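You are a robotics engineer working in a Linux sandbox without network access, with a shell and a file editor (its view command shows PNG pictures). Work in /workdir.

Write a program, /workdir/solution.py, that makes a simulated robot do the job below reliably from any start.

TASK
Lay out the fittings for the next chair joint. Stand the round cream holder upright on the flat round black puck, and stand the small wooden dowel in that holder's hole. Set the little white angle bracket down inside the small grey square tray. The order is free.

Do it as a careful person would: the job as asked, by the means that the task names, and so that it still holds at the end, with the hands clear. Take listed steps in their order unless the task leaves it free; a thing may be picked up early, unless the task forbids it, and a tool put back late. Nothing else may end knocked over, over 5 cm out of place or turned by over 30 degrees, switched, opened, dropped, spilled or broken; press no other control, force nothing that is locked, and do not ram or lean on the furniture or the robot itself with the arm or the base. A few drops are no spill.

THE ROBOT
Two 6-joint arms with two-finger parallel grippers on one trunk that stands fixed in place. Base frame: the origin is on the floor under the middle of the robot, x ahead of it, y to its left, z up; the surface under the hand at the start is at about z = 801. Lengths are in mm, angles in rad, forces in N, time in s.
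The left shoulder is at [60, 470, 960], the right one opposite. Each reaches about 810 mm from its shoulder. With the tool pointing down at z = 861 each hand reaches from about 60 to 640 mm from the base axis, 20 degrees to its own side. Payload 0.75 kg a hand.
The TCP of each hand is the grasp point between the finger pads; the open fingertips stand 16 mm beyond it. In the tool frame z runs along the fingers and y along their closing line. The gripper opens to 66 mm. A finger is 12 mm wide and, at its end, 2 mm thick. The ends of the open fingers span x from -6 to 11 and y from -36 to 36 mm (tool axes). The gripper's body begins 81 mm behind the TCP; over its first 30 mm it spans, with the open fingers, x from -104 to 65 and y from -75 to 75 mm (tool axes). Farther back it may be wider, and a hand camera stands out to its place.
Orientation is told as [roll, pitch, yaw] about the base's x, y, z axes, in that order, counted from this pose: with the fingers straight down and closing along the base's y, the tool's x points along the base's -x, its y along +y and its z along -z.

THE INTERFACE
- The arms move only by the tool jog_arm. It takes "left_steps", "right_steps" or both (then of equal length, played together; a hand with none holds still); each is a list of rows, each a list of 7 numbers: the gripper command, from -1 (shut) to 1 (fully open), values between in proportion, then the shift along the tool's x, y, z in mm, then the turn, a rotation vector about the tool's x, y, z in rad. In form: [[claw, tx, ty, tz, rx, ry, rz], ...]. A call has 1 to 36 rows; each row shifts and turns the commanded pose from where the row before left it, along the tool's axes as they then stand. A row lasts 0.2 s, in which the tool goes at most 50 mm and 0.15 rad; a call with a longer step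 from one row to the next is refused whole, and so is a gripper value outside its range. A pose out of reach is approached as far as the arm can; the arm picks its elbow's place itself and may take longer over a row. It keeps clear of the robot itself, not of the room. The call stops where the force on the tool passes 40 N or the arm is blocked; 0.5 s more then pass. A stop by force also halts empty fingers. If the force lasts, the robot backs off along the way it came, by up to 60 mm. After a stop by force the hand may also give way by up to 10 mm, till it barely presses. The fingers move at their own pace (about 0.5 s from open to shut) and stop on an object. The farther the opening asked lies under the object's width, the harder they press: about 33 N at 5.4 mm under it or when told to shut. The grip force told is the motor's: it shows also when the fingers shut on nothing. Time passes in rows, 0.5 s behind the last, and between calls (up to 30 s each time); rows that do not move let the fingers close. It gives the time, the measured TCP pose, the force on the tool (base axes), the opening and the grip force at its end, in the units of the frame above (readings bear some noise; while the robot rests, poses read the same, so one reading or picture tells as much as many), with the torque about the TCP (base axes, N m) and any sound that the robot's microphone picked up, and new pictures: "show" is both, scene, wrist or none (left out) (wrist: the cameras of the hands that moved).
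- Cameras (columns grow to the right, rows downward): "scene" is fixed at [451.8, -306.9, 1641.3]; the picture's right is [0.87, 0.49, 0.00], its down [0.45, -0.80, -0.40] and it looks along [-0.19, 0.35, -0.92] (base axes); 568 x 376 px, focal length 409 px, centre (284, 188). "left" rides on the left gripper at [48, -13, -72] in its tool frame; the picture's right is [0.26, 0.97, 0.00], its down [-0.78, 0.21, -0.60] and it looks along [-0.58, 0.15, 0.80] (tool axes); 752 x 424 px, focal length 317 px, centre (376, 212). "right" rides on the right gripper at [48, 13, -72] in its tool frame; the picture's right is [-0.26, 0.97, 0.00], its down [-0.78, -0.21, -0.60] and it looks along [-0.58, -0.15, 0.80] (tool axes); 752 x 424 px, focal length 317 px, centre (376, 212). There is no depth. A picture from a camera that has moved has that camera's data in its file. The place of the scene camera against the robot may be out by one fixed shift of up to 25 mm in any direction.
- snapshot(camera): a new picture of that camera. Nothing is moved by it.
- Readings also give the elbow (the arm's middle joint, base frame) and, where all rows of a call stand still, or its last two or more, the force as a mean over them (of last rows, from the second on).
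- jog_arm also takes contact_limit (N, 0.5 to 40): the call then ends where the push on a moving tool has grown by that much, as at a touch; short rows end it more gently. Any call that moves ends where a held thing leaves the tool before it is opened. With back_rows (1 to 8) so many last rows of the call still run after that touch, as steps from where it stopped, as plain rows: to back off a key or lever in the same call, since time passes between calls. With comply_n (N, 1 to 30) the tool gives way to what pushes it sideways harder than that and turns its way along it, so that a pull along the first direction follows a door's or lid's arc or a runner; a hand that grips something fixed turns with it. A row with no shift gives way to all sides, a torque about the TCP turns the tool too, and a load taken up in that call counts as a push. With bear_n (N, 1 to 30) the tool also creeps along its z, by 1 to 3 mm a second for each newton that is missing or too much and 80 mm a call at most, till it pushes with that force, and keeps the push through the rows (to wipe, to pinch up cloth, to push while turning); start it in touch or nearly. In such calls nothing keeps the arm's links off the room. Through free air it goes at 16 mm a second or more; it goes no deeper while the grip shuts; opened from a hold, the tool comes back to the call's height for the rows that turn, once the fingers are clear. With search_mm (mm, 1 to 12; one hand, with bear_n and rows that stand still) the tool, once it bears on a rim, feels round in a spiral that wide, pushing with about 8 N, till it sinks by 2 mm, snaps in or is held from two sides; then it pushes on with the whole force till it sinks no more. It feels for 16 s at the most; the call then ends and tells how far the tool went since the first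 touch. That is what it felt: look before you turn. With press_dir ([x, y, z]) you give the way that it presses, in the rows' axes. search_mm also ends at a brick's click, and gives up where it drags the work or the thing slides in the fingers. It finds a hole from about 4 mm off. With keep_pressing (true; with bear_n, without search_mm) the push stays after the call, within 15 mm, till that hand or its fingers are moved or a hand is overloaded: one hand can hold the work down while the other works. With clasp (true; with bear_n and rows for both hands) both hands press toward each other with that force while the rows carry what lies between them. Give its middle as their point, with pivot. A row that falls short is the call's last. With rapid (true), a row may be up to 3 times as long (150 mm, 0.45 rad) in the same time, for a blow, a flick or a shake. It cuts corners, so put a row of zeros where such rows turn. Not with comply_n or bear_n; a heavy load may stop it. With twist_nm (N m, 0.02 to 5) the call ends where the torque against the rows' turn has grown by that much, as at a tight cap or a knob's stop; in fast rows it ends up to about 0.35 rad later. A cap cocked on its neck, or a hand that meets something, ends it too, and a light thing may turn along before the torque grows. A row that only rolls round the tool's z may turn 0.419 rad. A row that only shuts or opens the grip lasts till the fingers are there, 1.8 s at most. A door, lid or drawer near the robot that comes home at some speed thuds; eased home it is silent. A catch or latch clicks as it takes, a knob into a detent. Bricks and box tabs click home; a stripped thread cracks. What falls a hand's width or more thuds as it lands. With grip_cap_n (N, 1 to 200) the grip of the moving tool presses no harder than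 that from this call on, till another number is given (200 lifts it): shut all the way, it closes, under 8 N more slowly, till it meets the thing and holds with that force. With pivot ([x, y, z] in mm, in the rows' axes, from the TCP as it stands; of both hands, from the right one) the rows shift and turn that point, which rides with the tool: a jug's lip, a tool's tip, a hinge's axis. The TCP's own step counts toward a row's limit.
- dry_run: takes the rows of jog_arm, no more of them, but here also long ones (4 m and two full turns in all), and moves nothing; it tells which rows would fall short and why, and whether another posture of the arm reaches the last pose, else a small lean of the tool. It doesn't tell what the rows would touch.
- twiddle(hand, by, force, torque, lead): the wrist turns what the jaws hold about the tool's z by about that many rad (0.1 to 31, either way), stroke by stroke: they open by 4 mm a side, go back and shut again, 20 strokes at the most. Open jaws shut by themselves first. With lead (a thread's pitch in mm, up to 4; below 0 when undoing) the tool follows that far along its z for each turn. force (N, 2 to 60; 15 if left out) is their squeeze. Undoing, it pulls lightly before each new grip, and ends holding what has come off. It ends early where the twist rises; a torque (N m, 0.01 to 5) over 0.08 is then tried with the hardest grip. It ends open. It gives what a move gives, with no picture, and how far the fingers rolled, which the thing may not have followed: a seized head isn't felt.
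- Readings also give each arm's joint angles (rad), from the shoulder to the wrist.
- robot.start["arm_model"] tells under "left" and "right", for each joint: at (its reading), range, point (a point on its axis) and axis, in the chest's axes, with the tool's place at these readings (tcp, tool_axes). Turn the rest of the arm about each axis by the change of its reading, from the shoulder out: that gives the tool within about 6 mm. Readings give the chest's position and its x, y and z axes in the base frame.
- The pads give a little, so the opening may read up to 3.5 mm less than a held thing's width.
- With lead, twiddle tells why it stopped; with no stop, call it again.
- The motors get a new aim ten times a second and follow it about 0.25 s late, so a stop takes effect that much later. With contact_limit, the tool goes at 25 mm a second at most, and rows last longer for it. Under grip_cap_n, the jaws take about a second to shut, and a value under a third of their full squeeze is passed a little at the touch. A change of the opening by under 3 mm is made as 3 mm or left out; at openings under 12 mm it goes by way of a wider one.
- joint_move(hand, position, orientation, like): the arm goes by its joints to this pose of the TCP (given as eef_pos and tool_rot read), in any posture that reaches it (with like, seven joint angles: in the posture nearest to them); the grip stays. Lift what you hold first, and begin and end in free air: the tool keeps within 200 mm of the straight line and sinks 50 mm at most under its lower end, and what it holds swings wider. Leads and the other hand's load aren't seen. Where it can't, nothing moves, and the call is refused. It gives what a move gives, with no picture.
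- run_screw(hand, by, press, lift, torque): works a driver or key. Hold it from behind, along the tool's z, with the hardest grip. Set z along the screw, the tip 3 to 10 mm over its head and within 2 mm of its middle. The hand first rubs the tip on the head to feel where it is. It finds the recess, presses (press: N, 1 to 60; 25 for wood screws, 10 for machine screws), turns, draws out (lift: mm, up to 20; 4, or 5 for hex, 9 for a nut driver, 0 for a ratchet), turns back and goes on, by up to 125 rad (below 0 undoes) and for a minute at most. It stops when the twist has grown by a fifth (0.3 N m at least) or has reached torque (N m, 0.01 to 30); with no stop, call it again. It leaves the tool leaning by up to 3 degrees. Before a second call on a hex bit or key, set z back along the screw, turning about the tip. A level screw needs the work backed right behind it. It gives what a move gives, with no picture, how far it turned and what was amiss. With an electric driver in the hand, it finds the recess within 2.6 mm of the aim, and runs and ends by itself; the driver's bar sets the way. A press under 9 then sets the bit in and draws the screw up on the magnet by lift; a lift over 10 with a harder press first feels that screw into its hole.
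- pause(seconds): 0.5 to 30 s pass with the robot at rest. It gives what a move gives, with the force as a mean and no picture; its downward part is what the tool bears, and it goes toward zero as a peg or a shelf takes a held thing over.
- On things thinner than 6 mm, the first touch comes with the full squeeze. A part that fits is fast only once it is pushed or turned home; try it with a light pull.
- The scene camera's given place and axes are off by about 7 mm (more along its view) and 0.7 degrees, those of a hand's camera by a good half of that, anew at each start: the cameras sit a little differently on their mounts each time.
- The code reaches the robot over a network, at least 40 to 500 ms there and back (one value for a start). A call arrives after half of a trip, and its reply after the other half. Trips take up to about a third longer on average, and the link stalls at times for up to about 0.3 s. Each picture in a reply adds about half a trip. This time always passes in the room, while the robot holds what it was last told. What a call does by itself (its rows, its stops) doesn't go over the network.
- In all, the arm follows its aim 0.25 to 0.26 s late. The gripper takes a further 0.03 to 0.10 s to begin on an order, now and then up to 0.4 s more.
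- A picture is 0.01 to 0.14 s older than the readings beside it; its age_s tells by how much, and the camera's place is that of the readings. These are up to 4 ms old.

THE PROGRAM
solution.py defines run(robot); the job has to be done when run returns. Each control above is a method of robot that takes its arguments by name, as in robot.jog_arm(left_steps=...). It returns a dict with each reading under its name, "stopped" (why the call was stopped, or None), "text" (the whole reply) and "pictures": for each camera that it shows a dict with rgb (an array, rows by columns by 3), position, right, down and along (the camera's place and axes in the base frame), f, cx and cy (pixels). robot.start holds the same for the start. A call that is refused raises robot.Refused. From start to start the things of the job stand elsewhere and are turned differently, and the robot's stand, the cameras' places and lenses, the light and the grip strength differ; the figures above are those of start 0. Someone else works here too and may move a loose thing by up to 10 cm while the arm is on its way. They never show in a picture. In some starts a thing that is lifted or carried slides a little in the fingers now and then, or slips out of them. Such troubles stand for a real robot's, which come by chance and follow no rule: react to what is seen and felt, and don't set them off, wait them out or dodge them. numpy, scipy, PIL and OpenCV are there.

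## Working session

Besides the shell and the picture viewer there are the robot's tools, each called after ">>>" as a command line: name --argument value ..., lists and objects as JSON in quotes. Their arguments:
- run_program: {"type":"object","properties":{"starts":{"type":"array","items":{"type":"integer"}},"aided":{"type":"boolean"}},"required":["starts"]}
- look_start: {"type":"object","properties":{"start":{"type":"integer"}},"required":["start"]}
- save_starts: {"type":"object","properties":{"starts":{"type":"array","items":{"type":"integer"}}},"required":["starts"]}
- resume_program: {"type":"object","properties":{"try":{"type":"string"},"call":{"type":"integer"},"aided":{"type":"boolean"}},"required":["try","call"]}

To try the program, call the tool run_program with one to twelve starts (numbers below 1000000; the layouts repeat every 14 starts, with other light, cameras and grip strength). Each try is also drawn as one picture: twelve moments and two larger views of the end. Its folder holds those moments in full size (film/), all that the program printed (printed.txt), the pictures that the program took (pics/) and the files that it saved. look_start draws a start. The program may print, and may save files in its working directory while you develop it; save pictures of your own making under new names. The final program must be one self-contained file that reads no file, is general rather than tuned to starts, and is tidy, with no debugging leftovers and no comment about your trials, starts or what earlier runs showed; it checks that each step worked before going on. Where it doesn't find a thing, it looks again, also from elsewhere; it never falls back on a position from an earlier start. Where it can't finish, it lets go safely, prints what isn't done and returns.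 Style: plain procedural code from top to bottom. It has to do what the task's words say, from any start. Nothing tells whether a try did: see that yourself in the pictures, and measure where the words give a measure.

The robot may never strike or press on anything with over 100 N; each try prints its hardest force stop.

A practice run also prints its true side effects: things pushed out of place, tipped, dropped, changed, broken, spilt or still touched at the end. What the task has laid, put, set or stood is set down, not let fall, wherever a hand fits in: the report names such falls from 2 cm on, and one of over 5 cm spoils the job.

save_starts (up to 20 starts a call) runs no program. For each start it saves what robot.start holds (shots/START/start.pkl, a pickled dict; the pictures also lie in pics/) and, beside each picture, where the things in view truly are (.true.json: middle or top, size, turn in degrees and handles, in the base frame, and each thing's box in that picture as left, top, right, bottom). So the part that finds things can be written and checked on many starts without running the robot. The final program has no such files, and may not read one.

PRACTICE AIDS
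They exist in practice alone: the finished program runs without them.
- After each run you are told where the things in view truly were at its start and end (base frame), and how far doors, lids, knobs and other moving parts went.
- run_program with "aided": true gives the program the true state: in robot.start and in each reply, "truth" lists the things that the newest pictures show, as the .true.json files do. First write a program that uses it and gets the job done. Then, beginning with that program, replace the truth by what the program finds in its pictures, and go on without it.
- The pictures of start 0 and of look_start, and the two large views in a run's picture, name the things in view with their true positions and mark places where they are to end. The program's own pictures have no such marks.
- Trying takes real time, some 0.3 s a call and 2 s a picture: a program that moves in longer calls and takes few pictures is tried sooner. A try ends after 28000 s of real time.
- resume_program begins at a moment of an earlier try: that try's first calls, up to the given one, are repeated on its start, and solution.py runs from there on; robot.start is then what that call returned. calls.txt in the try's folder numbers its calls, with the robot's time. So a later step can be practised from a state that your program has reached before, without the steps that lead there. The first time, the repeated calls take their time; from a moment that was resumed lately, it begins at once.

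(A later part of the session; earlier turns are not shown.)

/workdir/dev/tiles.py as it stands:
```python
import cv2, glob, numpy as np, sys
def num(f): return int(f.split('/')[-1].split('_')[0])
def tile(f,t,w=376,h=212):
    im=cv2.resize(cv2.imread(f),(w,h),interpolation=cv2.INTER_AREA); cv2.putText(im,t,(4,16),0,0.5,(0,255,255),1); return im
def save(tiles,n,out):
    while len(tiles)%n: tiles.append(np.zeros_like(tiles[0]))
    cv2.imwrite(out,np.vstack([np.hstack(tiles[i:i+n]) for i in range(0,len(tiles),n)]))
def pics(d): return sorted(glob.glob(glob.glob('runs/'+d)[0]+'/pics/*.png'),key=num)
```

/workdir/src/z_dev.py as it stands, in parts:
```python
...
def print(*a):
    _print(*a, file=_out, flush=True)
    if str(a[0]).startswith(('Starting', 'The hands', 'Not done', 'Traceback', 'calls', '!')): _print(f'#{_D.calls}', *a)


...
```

>>> run_program --starts '[600,601,602,603,604,605,606,607,608,609,610,611]' --aided false

```text
start 600: the program ran to its end; ended at 626 s after 300 calls; force stops 0; side effects: none; picture: runs/044_start600/film.png
truly, at the start (base frame, mm): dowel holder 1 middle [330.0, 94.0, 819.0], turned -9.0 degrees; locating puck middle [621.0, -35.0, 808.0], turned -7.0 degrees; wooden dowel middle [430.0, 200.0, 805.0], turned -90.0 degrees; hole of dowel holder 1 top [330.0, 94.0, 815.0], turned -9.0 degrees; seat bracket middle [357.0, -174.0, 812.0], turned -90.0 degrees; bracket nest top [399.0, -48.0, 806.0], turned -5.0 degrees; bracket tray middle [399.0, -48.0, 809.0], turned -5.0 degrees
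truly, at the end (base frame, mm): dowel holder 1 middle [621.0, -34.0, 833.0], turned -58.0 degrees; locating puck middle [621.0, -35.0, 808.0], turned -8.0 degrees; wooden dowel middle [621.0, -35.0, 849.0], turned -71.0 degrees; hole of dowel holder 1 top [621.0, -34.0, 829.0], turned -58.0 degrees; seat bracket middle [399.0, -49.0, 817.0], turned -5.0 degrees; bracket nest top [398.0, -49.0, 806.0], turned -6.0 degrees

start 601: the program ran to its end; ended at 489 s after 239 calls; force stops 0; side effects: none; picture: runs/044_start601/film.png
truly, at the start (base frame, mm): dowel holder 1 middle [494.0, -26.0, 819.0], turned -106.0 degrees; locating puck middle [538.0, 83.0, 808.0], turned -82.0 degrees; wooden dowel middle [430.0, 200.0, 805.0], turned -90.0 degrees; hole of dowel holder 1 top [494.0, -26.0, 815.0], turned -106.0 degrees; seat bracket middle [414.0, -86.0, 812.0], turned 43.0 degrees; bracket nest top [360.0, -23.0, 806.0], turned 154.0 degrees; bracket tray middle [360.0, -23.0, 809.0], turned 154.0 degrees
truly, at the end (base frame, mm): dowel holder 1 middle [541.0, 80.0, 833.0], turned -124.0 degrees; locating puck middle [539.0, 82.0, 808.0], turned -81.0 degrees; wooden dowel middle [541.0, 79.0, 849.0], turned -40.0 degrees; hole of dowel holder 1 top [541.0, 80.0, 829.0], turned -124.0 degrees; seat bracket middle [362.0, -23.0, 817.0], turned 63.0 degrees; bracket nest top [359.0, -23.0, 806.0], turned 154.0 degrees; bracket tray middle [359.0, -23.0, 809.0], turned 154.0 degrees

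start 602: the program ran to its end; ended at 521 s after 307 calls; force stops 0; side effects: none; picture: runs/044_start602/film.png
truly, at the start (base frame, mm): dowel holder 1 middle [322.0, 64.0, 819.0], turned -50.0 degrees; locating puck middle [520.0, -93.0, 808.0], turned -9.0 degrees; wooden dowel middle [380.0, 150.0, 805.0], turned -90.0 degrees; hole of dowel holder 1 top [322.0, 64.0, 815.0], turned -50.0 degrees; seat bracket middle [362.0, -256.0, 812.0], turned -108.0 degrees; bracket nest top [441.0, -238.0, 806.0], turned -15.0 degrees; bracket tray middle [441.0, -238.0, 809.0], turned -15.0 degrees; taped riser block middle [552.0, 562.0, 881.0], turned -90.0 degrees
truly, at the end (base frame, mm): dowel holder 1 middle [521.0, -94.0, 833.0], turned -54.0 degrees; locating puck middle [520.0, -93.0, 808.0], turned -11.0 degrees; wooden dowel middle [521.0, -95.0, 849.0], turned -34.0 degrees; hole of dowel holder 1 top [521.0, -94.0, 829.0], turned -54.0 degrees; seat bracket middle [441.0, -239.0, 817.0], turned -14.0 degrees; bracket nest top [441.0, -238.0, 806.0], turned -15.0 degrees
Starting afresh: the bracket has moved.

start 603: the program ran to its end; ended at 477 s after 251 calls; force stops 0; side effects: none; picture: runs/044_start603/film.png
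truly, at the start (base frame, mm): dowel holder 1 middle [400.0, 77.0, 819.0], turned -159.0 degrees; locating puck middle [584.0, 7.0, 808.0], turned 131.0 degrees; wooden dowel middle [380.0, 150.0, 805.0], turned -90.0 degrees; hole of dowel holder 1 top [400.0, 77.0, 815.0], turned -159.0 degrees; seat bracket middle [235.0, -171.0, 812.0], turned -83.0 degrees; bracket nest top [396.0, -74.0, 806.0], turned 20.0 degrees; bracket tray middle [396.0, -74.0, 809.0], turned 20.0 degrees
truly, at the end (base frame, mm): dowel holder 1 middle [584.0, 7.0, 833.0], turned 157.0 degrees; locating puck middle [584.0, 7.0, 808.0], turned 131.0 degrees; wooden dowel middle [584.0, 7.0, 849.0], turned 45.0 degrees; hole of dowel holder 1 top [584.0, 7.0, 829.0], turned 157.0 degrees; seat bracket middle [398.0, -73.0, 817.0], turned -69.0 degrees; bracket nest top [397.0, -74.0, 806.0], turned 21.0 degrees; bracket tray middle [397.0, -74.0, 809.0], turned 21.0 degrees

start 604: the program ran to its end; ended at 412 s after 236 calls; force stops 0; side effects: none; picture: runs/044_start604/film.png
truly, at the start (base frame, mm): dowel holder 1 middle [399.0, -82.0, 819.0], turned 19.0 degrees; locating puck middle [528.0, -36.0, 808.0], turned -91.0 degrees; wooden dowel middle [430.0, 100.0, 805.0], turned -90.0 degrees; hole of dowel holder 1 top [399.0, -82.0, 815.0], turned 19.0 degrees; seat bracket middle [381.0, -310.0, 812.0], turned -87.0 degrees; bracket nest top [481.0, -134.0, 806.0], turned -115.0 degrees; bracket tray middle [481.0, -134.0, 809.0], turned -115.0 degrees
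truly, at the end (base frame, mm): dowel holder 1 middle [530.0, -36.0, 833.0], turned 57.0 degrees; locating puck middle [528.0, -36.0, 808.0], turned -91.0 degrees; wooden dowel middle [530.0, -35.0, 849.0], turned 27.0 degrees; hole of dowel holder 1 top [530.0, -36.0, 829.0], turned 57.0 degrees; seat bracket middle [483.0, -131.0, 817.0], turned -25.0 degrees; bracket nest top [481.0, -134.0, 806.0], turned -115.0 degrees

start 605: the program ran to its end; ended at 524 s after 225 calls; force stops 0; side effects: none; picture: runs/044_start605/film.png
truly, at the start (base frame, mm): dowel holder 1 middle [309.0, 88.0, 819.0], turned 79.0 degrees; locating puck middle [623.0, -37.0, 808.0], turned -105.0 degrees; wooden dowel middle [380.0, 150.0, 805.0], turned -90.0 degrees; hole of dowel holder 1 top [309.0, 88.0, 815.0], turned 79.0 degrees; seat bracket middle [224.0, -194.0, 812.0], turned -95.0 degrees; bracket nest top [407.0, -49.0, 806.0], turned -68.0 degrees; bracket tray middle [407.0, -49.0, 809.0], turned -68.0 degrees
truly, at the end (base frame, mm): dowel holder 1 middle [623.0, -36.0, 833.0], turned 25.0 degrees; locating puck middle [622.0, -37.0, 808.0], turned -106.0 degrees; wooden dowel middle [623.0, -37.0, 849.0], turned 100.0 degrees; hole of dowel holder 1 top [623.0, -36.0, 829.0], turned 25.0 degrees; seat bracket middle [407.0, -47.0, 817.0], turned -66.0 degrees; bracket nest top [407.0, -49.0, 806.0], turned -68.0 degrees

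start 606: the program ran to its end; ended at 530 s after 244 calls; force stops 0; side effects: none; picture: runs/044_start606/film.png
truly, at the start (base frame, mm): dowel holder 1 middle [390.0, 73.0, 819.0], turned 82.0 degrees; locating puck middle [586.0, 1.0, 808.0], turned -32.0 degrees; wooden dowel middle [430.0, 150.0, 805.0], turned -90.0 degrees; hole of dowel holder 1 top [390.0, 73.0, 815.0], turned 82.0 degrees; seat bracket middle [504.0, -198.0, 812.0], turned -146.0 degrees; bracket nest top [439.0, -18.0, 806.0], turned -62.0 degrees; bracket tray middle [439.0, -18.0, 809.0], turned -62.0 degrees
truly, at the end (base frame, mm): dowel holder 1 middle [586.0, 0.0, 833.0], turned 31.0 degrees; locating puck middle [585.0, 0.0, 808.0], turned -32.0 degrees; wooden dowel middle [586.0, 0.0, 849.0], turned -11.0 degrees; hole of dowel holder 1 top [586.0, 0.0, 829.0], turned 31.0 degrees; seat bracket middle [440.0, -18.0, 817.0], turned -61.0 degrees; bracket nest top [440.0, -18.0, 806.0], turned -62.0 degrees

start 607: the program ran to its end; ended at 450 s after 236 calls; force stops 0; side effects: none; picture: runs/044_start607/film.png
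truly, at the start (base frame, mm): dowel holder 1 middle [364.0, 55.0, 819.0], turned 27.0 degrees; locating puck middle [613.0, 81.0, 808.0], turned -166.0 degrees; wooden dowel middle [380.0, 150.0, 805.0], turned -90.0 degrees; hole of dowel holder 1 top [364.0, 55.0, 815.0], turned 27.0 degrees; seat bracket middle [339.0, -168.0, 812.0], turned -24.0 degrees; bracket nest top [400.0, -55.0, 806.0], turned -23.0 degrees; bracket tray middle [400.0, -55.0, 809.0], turned -23.0 degrees
truly, at the end (base frame, mm): dowel holder 1 middle [615.0, 80.0, 833.0], turned 2.0 degrees; locating puck middle [614.0, 81.0, 808.0], turned -166.0 degrees; wooden dowel middle [614.0, 81.0, 849.0], turned 17.0 degrees; hole of dowel holder 1 top [615.0, 80.0, 829.0], turned 2.0 degrees; seat bracket middle [402.0, -54.0, 817.0], turned -23.0 degrees; bracket nest top [401.0, -55.0, 806.0], turned -22.0 degrees

start 608: the program ran to its end; ended at 443 s after 232 calls; force stops 0; side effects: none; picture: runs/044_start608/film.png
truly, at the start (base frame, mm): dowel holder 1 middle [415.0, -61.0, 819.0], turned 33.0 degrees; locating puck middle [514.0, -29.0, 808.0], turned 17.0 degrees; wooden dowel middle [380.0, 150.0, 805.0], turned -90.0 degrees; hole of dowel holder 1 top [415.0, -61.0, 815.0], turned 33.0 degrees; seat bracket middle [340.0, -90.0, 812.0], turned -76.0 degrees; bracket nest top [444.0, -199.0, 806.0], turned 156.0 degrees; bracket tray middle [444.0, -199.0, 809.0], turned 156.0 degrees
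truly, at the end (base frame, mm): dowel holder 1 middle [516.0, -29.0, 833.0], turned 75.0 degrees; locating puck middle [514.0, -29.0, 808.0], turned 18.0 degrees; wooden dowel middle [516.0, -29.0, 849.0], turned 13.0 degrees; hole of dowel holder 1 top [516.0, -29.0, 829.0], turned 75.0 degrees; seat bracket middle [447.0, -198.0, 817.0], turned -115.0 degrees; bracket nest top [445.0, -199.0, 806.0], turned 156.0 degrees

start 609: the program ran to its end; ended at 431 s after 230 calls; force stops 0; side effects: none; picture: runs/044_start609/film.png
truly, at the start (base frame, mm): dowel holder 1 middle [445.0, 120.0, 819.0], turned 10.0 degrees; locating puck middle [519.0, 22.0, 808.0], turned 103.0 degrees; wooden dowel middle [380.0, 150.0, 805.0], turned -90.0 degrees; hole of dowel holder 1 top [445.0, 120.0, 815.0], turned 10.0 degrees; seat bracket middle [357.0, -186.0, 812.0], turned -108.0 degrees; bracket nest top [417.0, -141.0, 806.0], turned 126.0 degrees; bracket tray middle [417.0, -141.0, 809.0], turned 126.0 degrees
truly, at the end (base frame, mm): dowel holder 1 middle [518.0, 22.0, 833.0], turned -88.0 degrees; locating puck middle [518.0, 22.0, 808.0], turned 103.0 degrees; wooden dowel middle [519.0, 22.0, 849.0], turned -17.0 degrees; hole of dowel holder 1 top [518.0, 22.0, 829.0], turned -88.0 degrees; seat bracket middle [417.0, -140.0, 817.0], turned -144.0 degrees; bracket nest top [417.0, -141.0, 806.0], turned 126.0 degrees; bracket tray middle [417.0, -141.0, 809.0], turned 126.0 degrees

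start 610: the program ran to its end; ended at 496 s after 230 calls; force stops 0; side effects: none; picture: runs/044_start610/film.png
truly, at the start (base frame, mm): dowel holder 1 middle [421.0, 15.0, 819.0], turned -4.0 degrees; locating puck middle [588.0, -57.0, 808.0], turned 24.0 degrees; wooden dowel middle [380.0, 150.0, 805.0], turned -90.0 degrees; hole of dowel holder 1 top [421.0, 15.0, 815.0], turned -4.0 degrees; seat bracket middle [347.0, -75.0, 812.0], turned -44.0 degrees; bracket nest top [439.0, -231.0, 806.0], turned 140.0 degrees; bracket tray middle [439.0, -231.0, 809.0], turned 140.0 degrees; long spacer block middle [520.0, -536.0, 825.0], turned -90.0 degrees
truly, at the end (base frame, mm): dowel holder 1 middle [588.0, -56.0, 833.0], turned 1.0 degrees; locating puck middle [588.0, -58.0, 808.0], turned 23.0 degrees; wooden dowel middle [587.0, -55.0, 849.0], turned -24.0 degrees; hole of dowel holder 1 top [588.0, -56.0, 829.0], turned 1.0 degrees; seat bracket middle [439.0, -231.0, 817.0], turned -129.0 degrees; bracket nest top [439.0, -231.0, 806.0], turned 140.0 degrees; bracket tray middle [439.0, -231.0, 809.0], turned 140.0 degrees

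start 611: the program ran to its end; ended at 493 s after 250 calls; force stops 0; side effects: none; picture: runs/044_start611/film.png
truly, at the start (base frame, mm): dowel holder 1 middle [354.0, 109.0, 819.0], turned 70.0 degrees; locating puck middle [555.0, 0.0, 808.0], turned 73.0 degrees; wooden dowel middle [430.0, 100.0, 805.0], turned -90.0 degrees; hole of dowel holder 1 top [354.0, 109.0, 815.0], turned 70.0 degrees; seat bracket middle [361.0, -187.0, 812.0], turned -39.0 degrees; bracket nest top [492.0, -124.0, 806.0], turned 94.0 degrees; bracket tray middle [492.0, -124.0, 809.0], turned 94.0 degrees
truly, at the end (base frame, mm): dowel holder 1 middle [557.0, -2.0, 833.0], turned -8.0 degrees; locating puck middle [555.0, 0.0, 808.0], turned 73.0 degrees; wooden dowel middle [558.0, -2.0, 849.0], turned -13.0 degrees; hole of dowel holder 1 top [557.0, -2.0, 829.0], turned -8.0 degrees; seat bracket middle [493.0, -124.0, 817.0], turned -85.0 degrees; bracket nest top [493.0, -123.0, 806.0], turned 94.0 degrees
```

```bash
cd /workdir; cmp solution.py keep/v5.py && cmp solution.py runs/044_start600/solution.py && echo same; python - <<'E'
exec(open('dev/tiles.py').read())
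for s in range(600,612):
    fs=pics(f'044_start{s}'); print(s,len(fs),'rounds',sum('scene' in f for f in fs)-1)
for s,o in ((600,'m.png'),(602,'m2.png')):
    fs=pics(f'044_start{s}')[3:]
    save([tile(f,f.split('/')[-1],268,151) for f in fs],7,o)
E
```

```text
same
600 46 rounds 4
601 39 rounds 4
602 51 rounds 5
603 43 rounds 4
604 41 rounds 4
605 41 rounds 4
606 40 rounds 4
607 40 rounds 4
608 41 rounds 4
609 39 rounds 4
610 39 rounds 4
611 41 rounds 4
```

View /workdir/m.png

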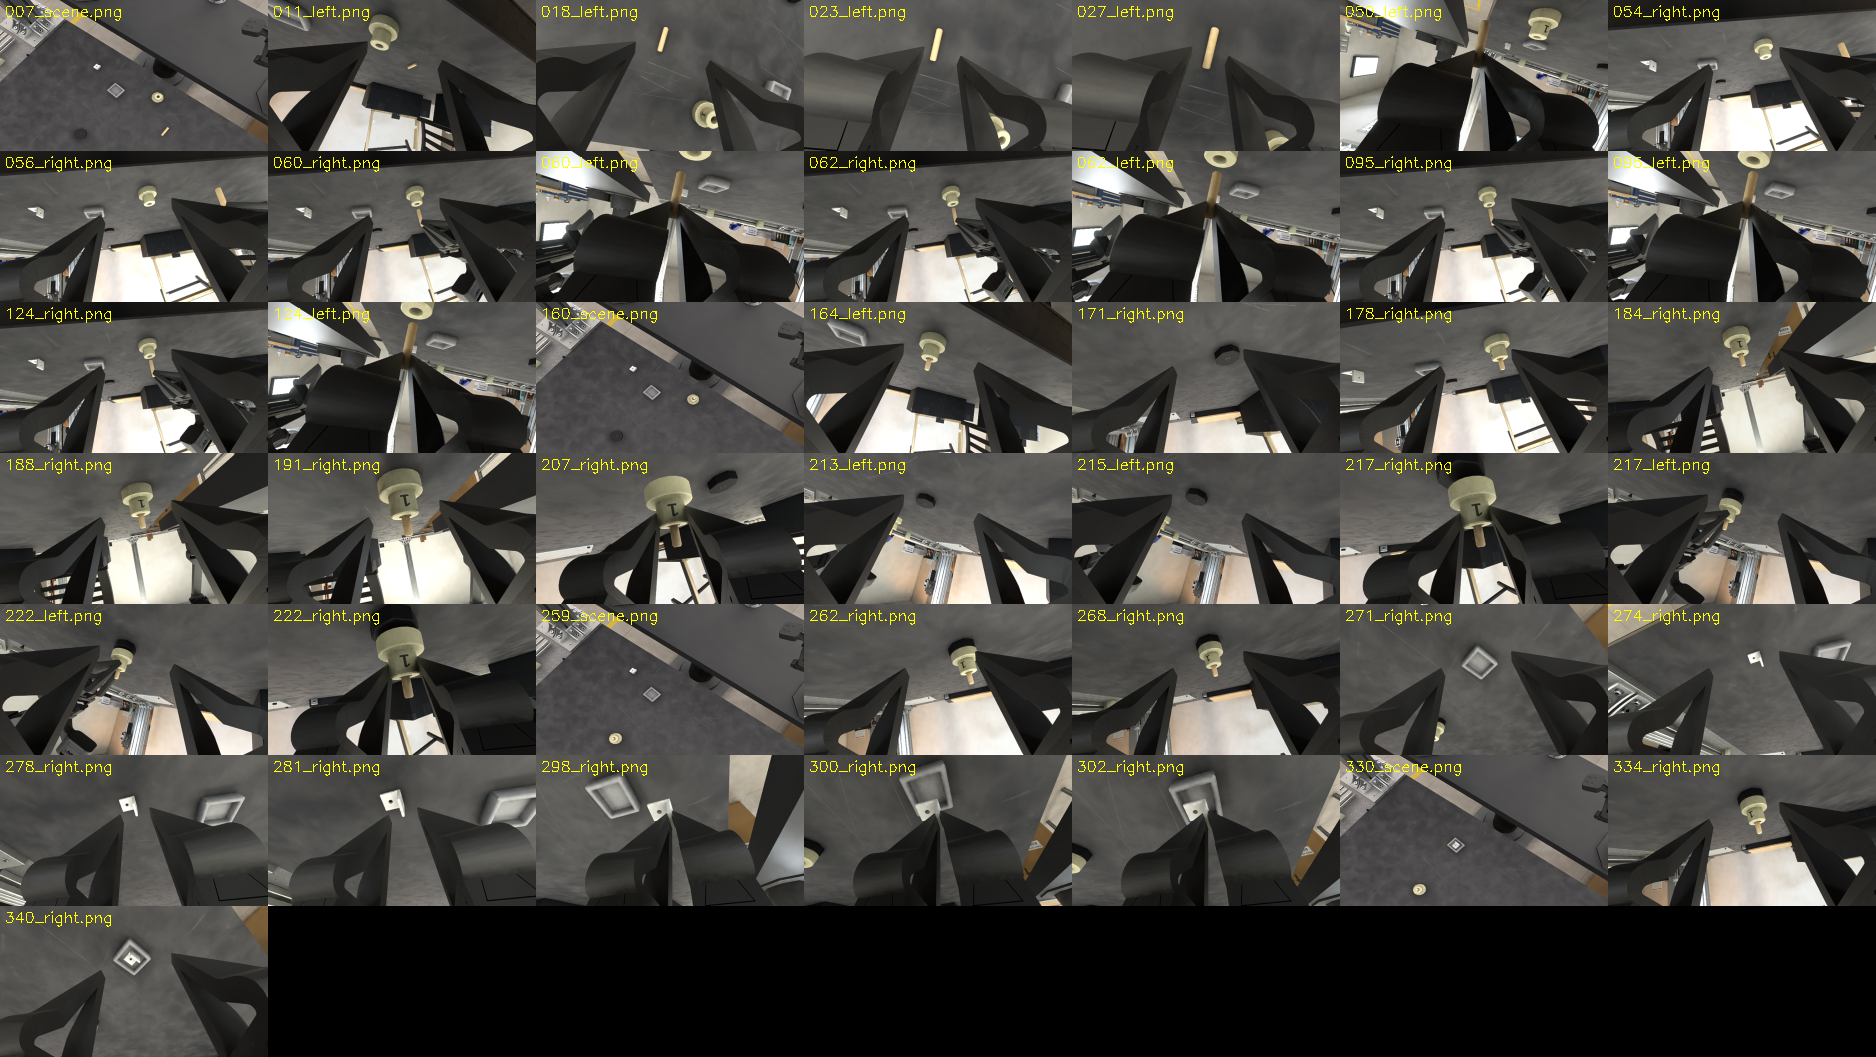

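View /workdir/m2.png

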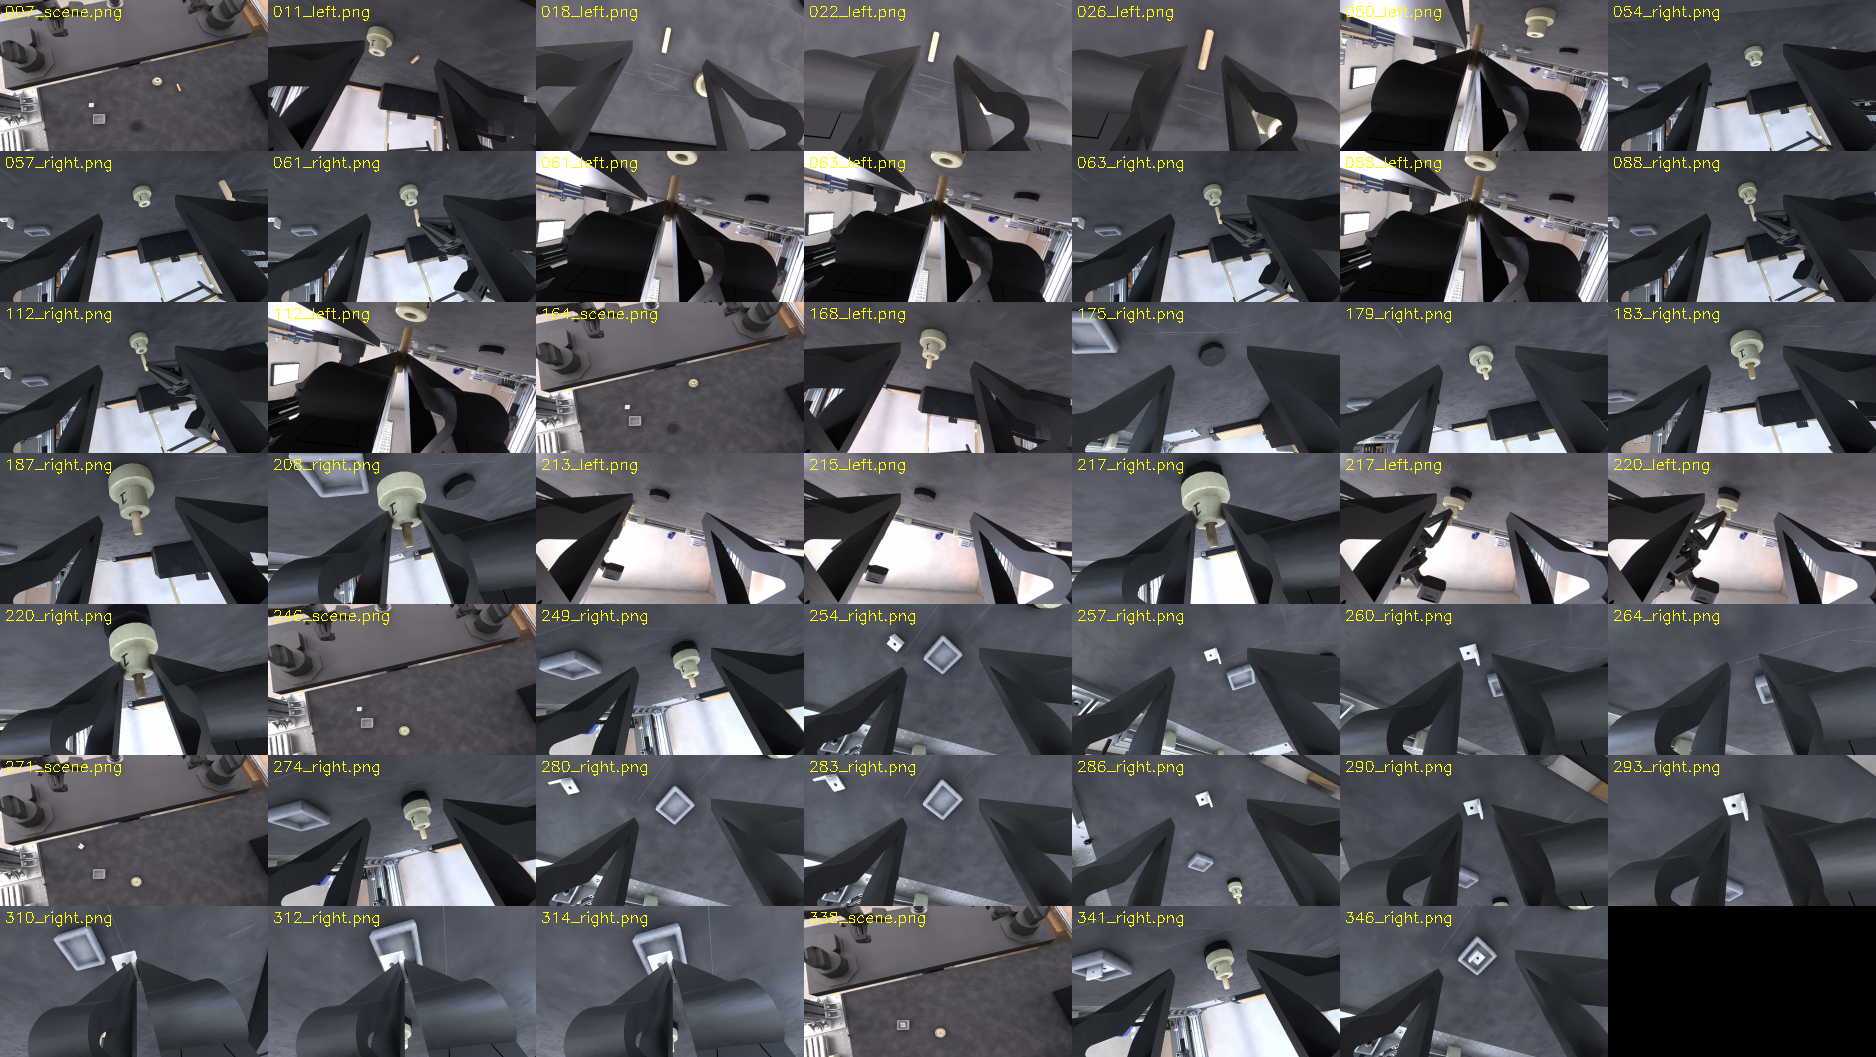

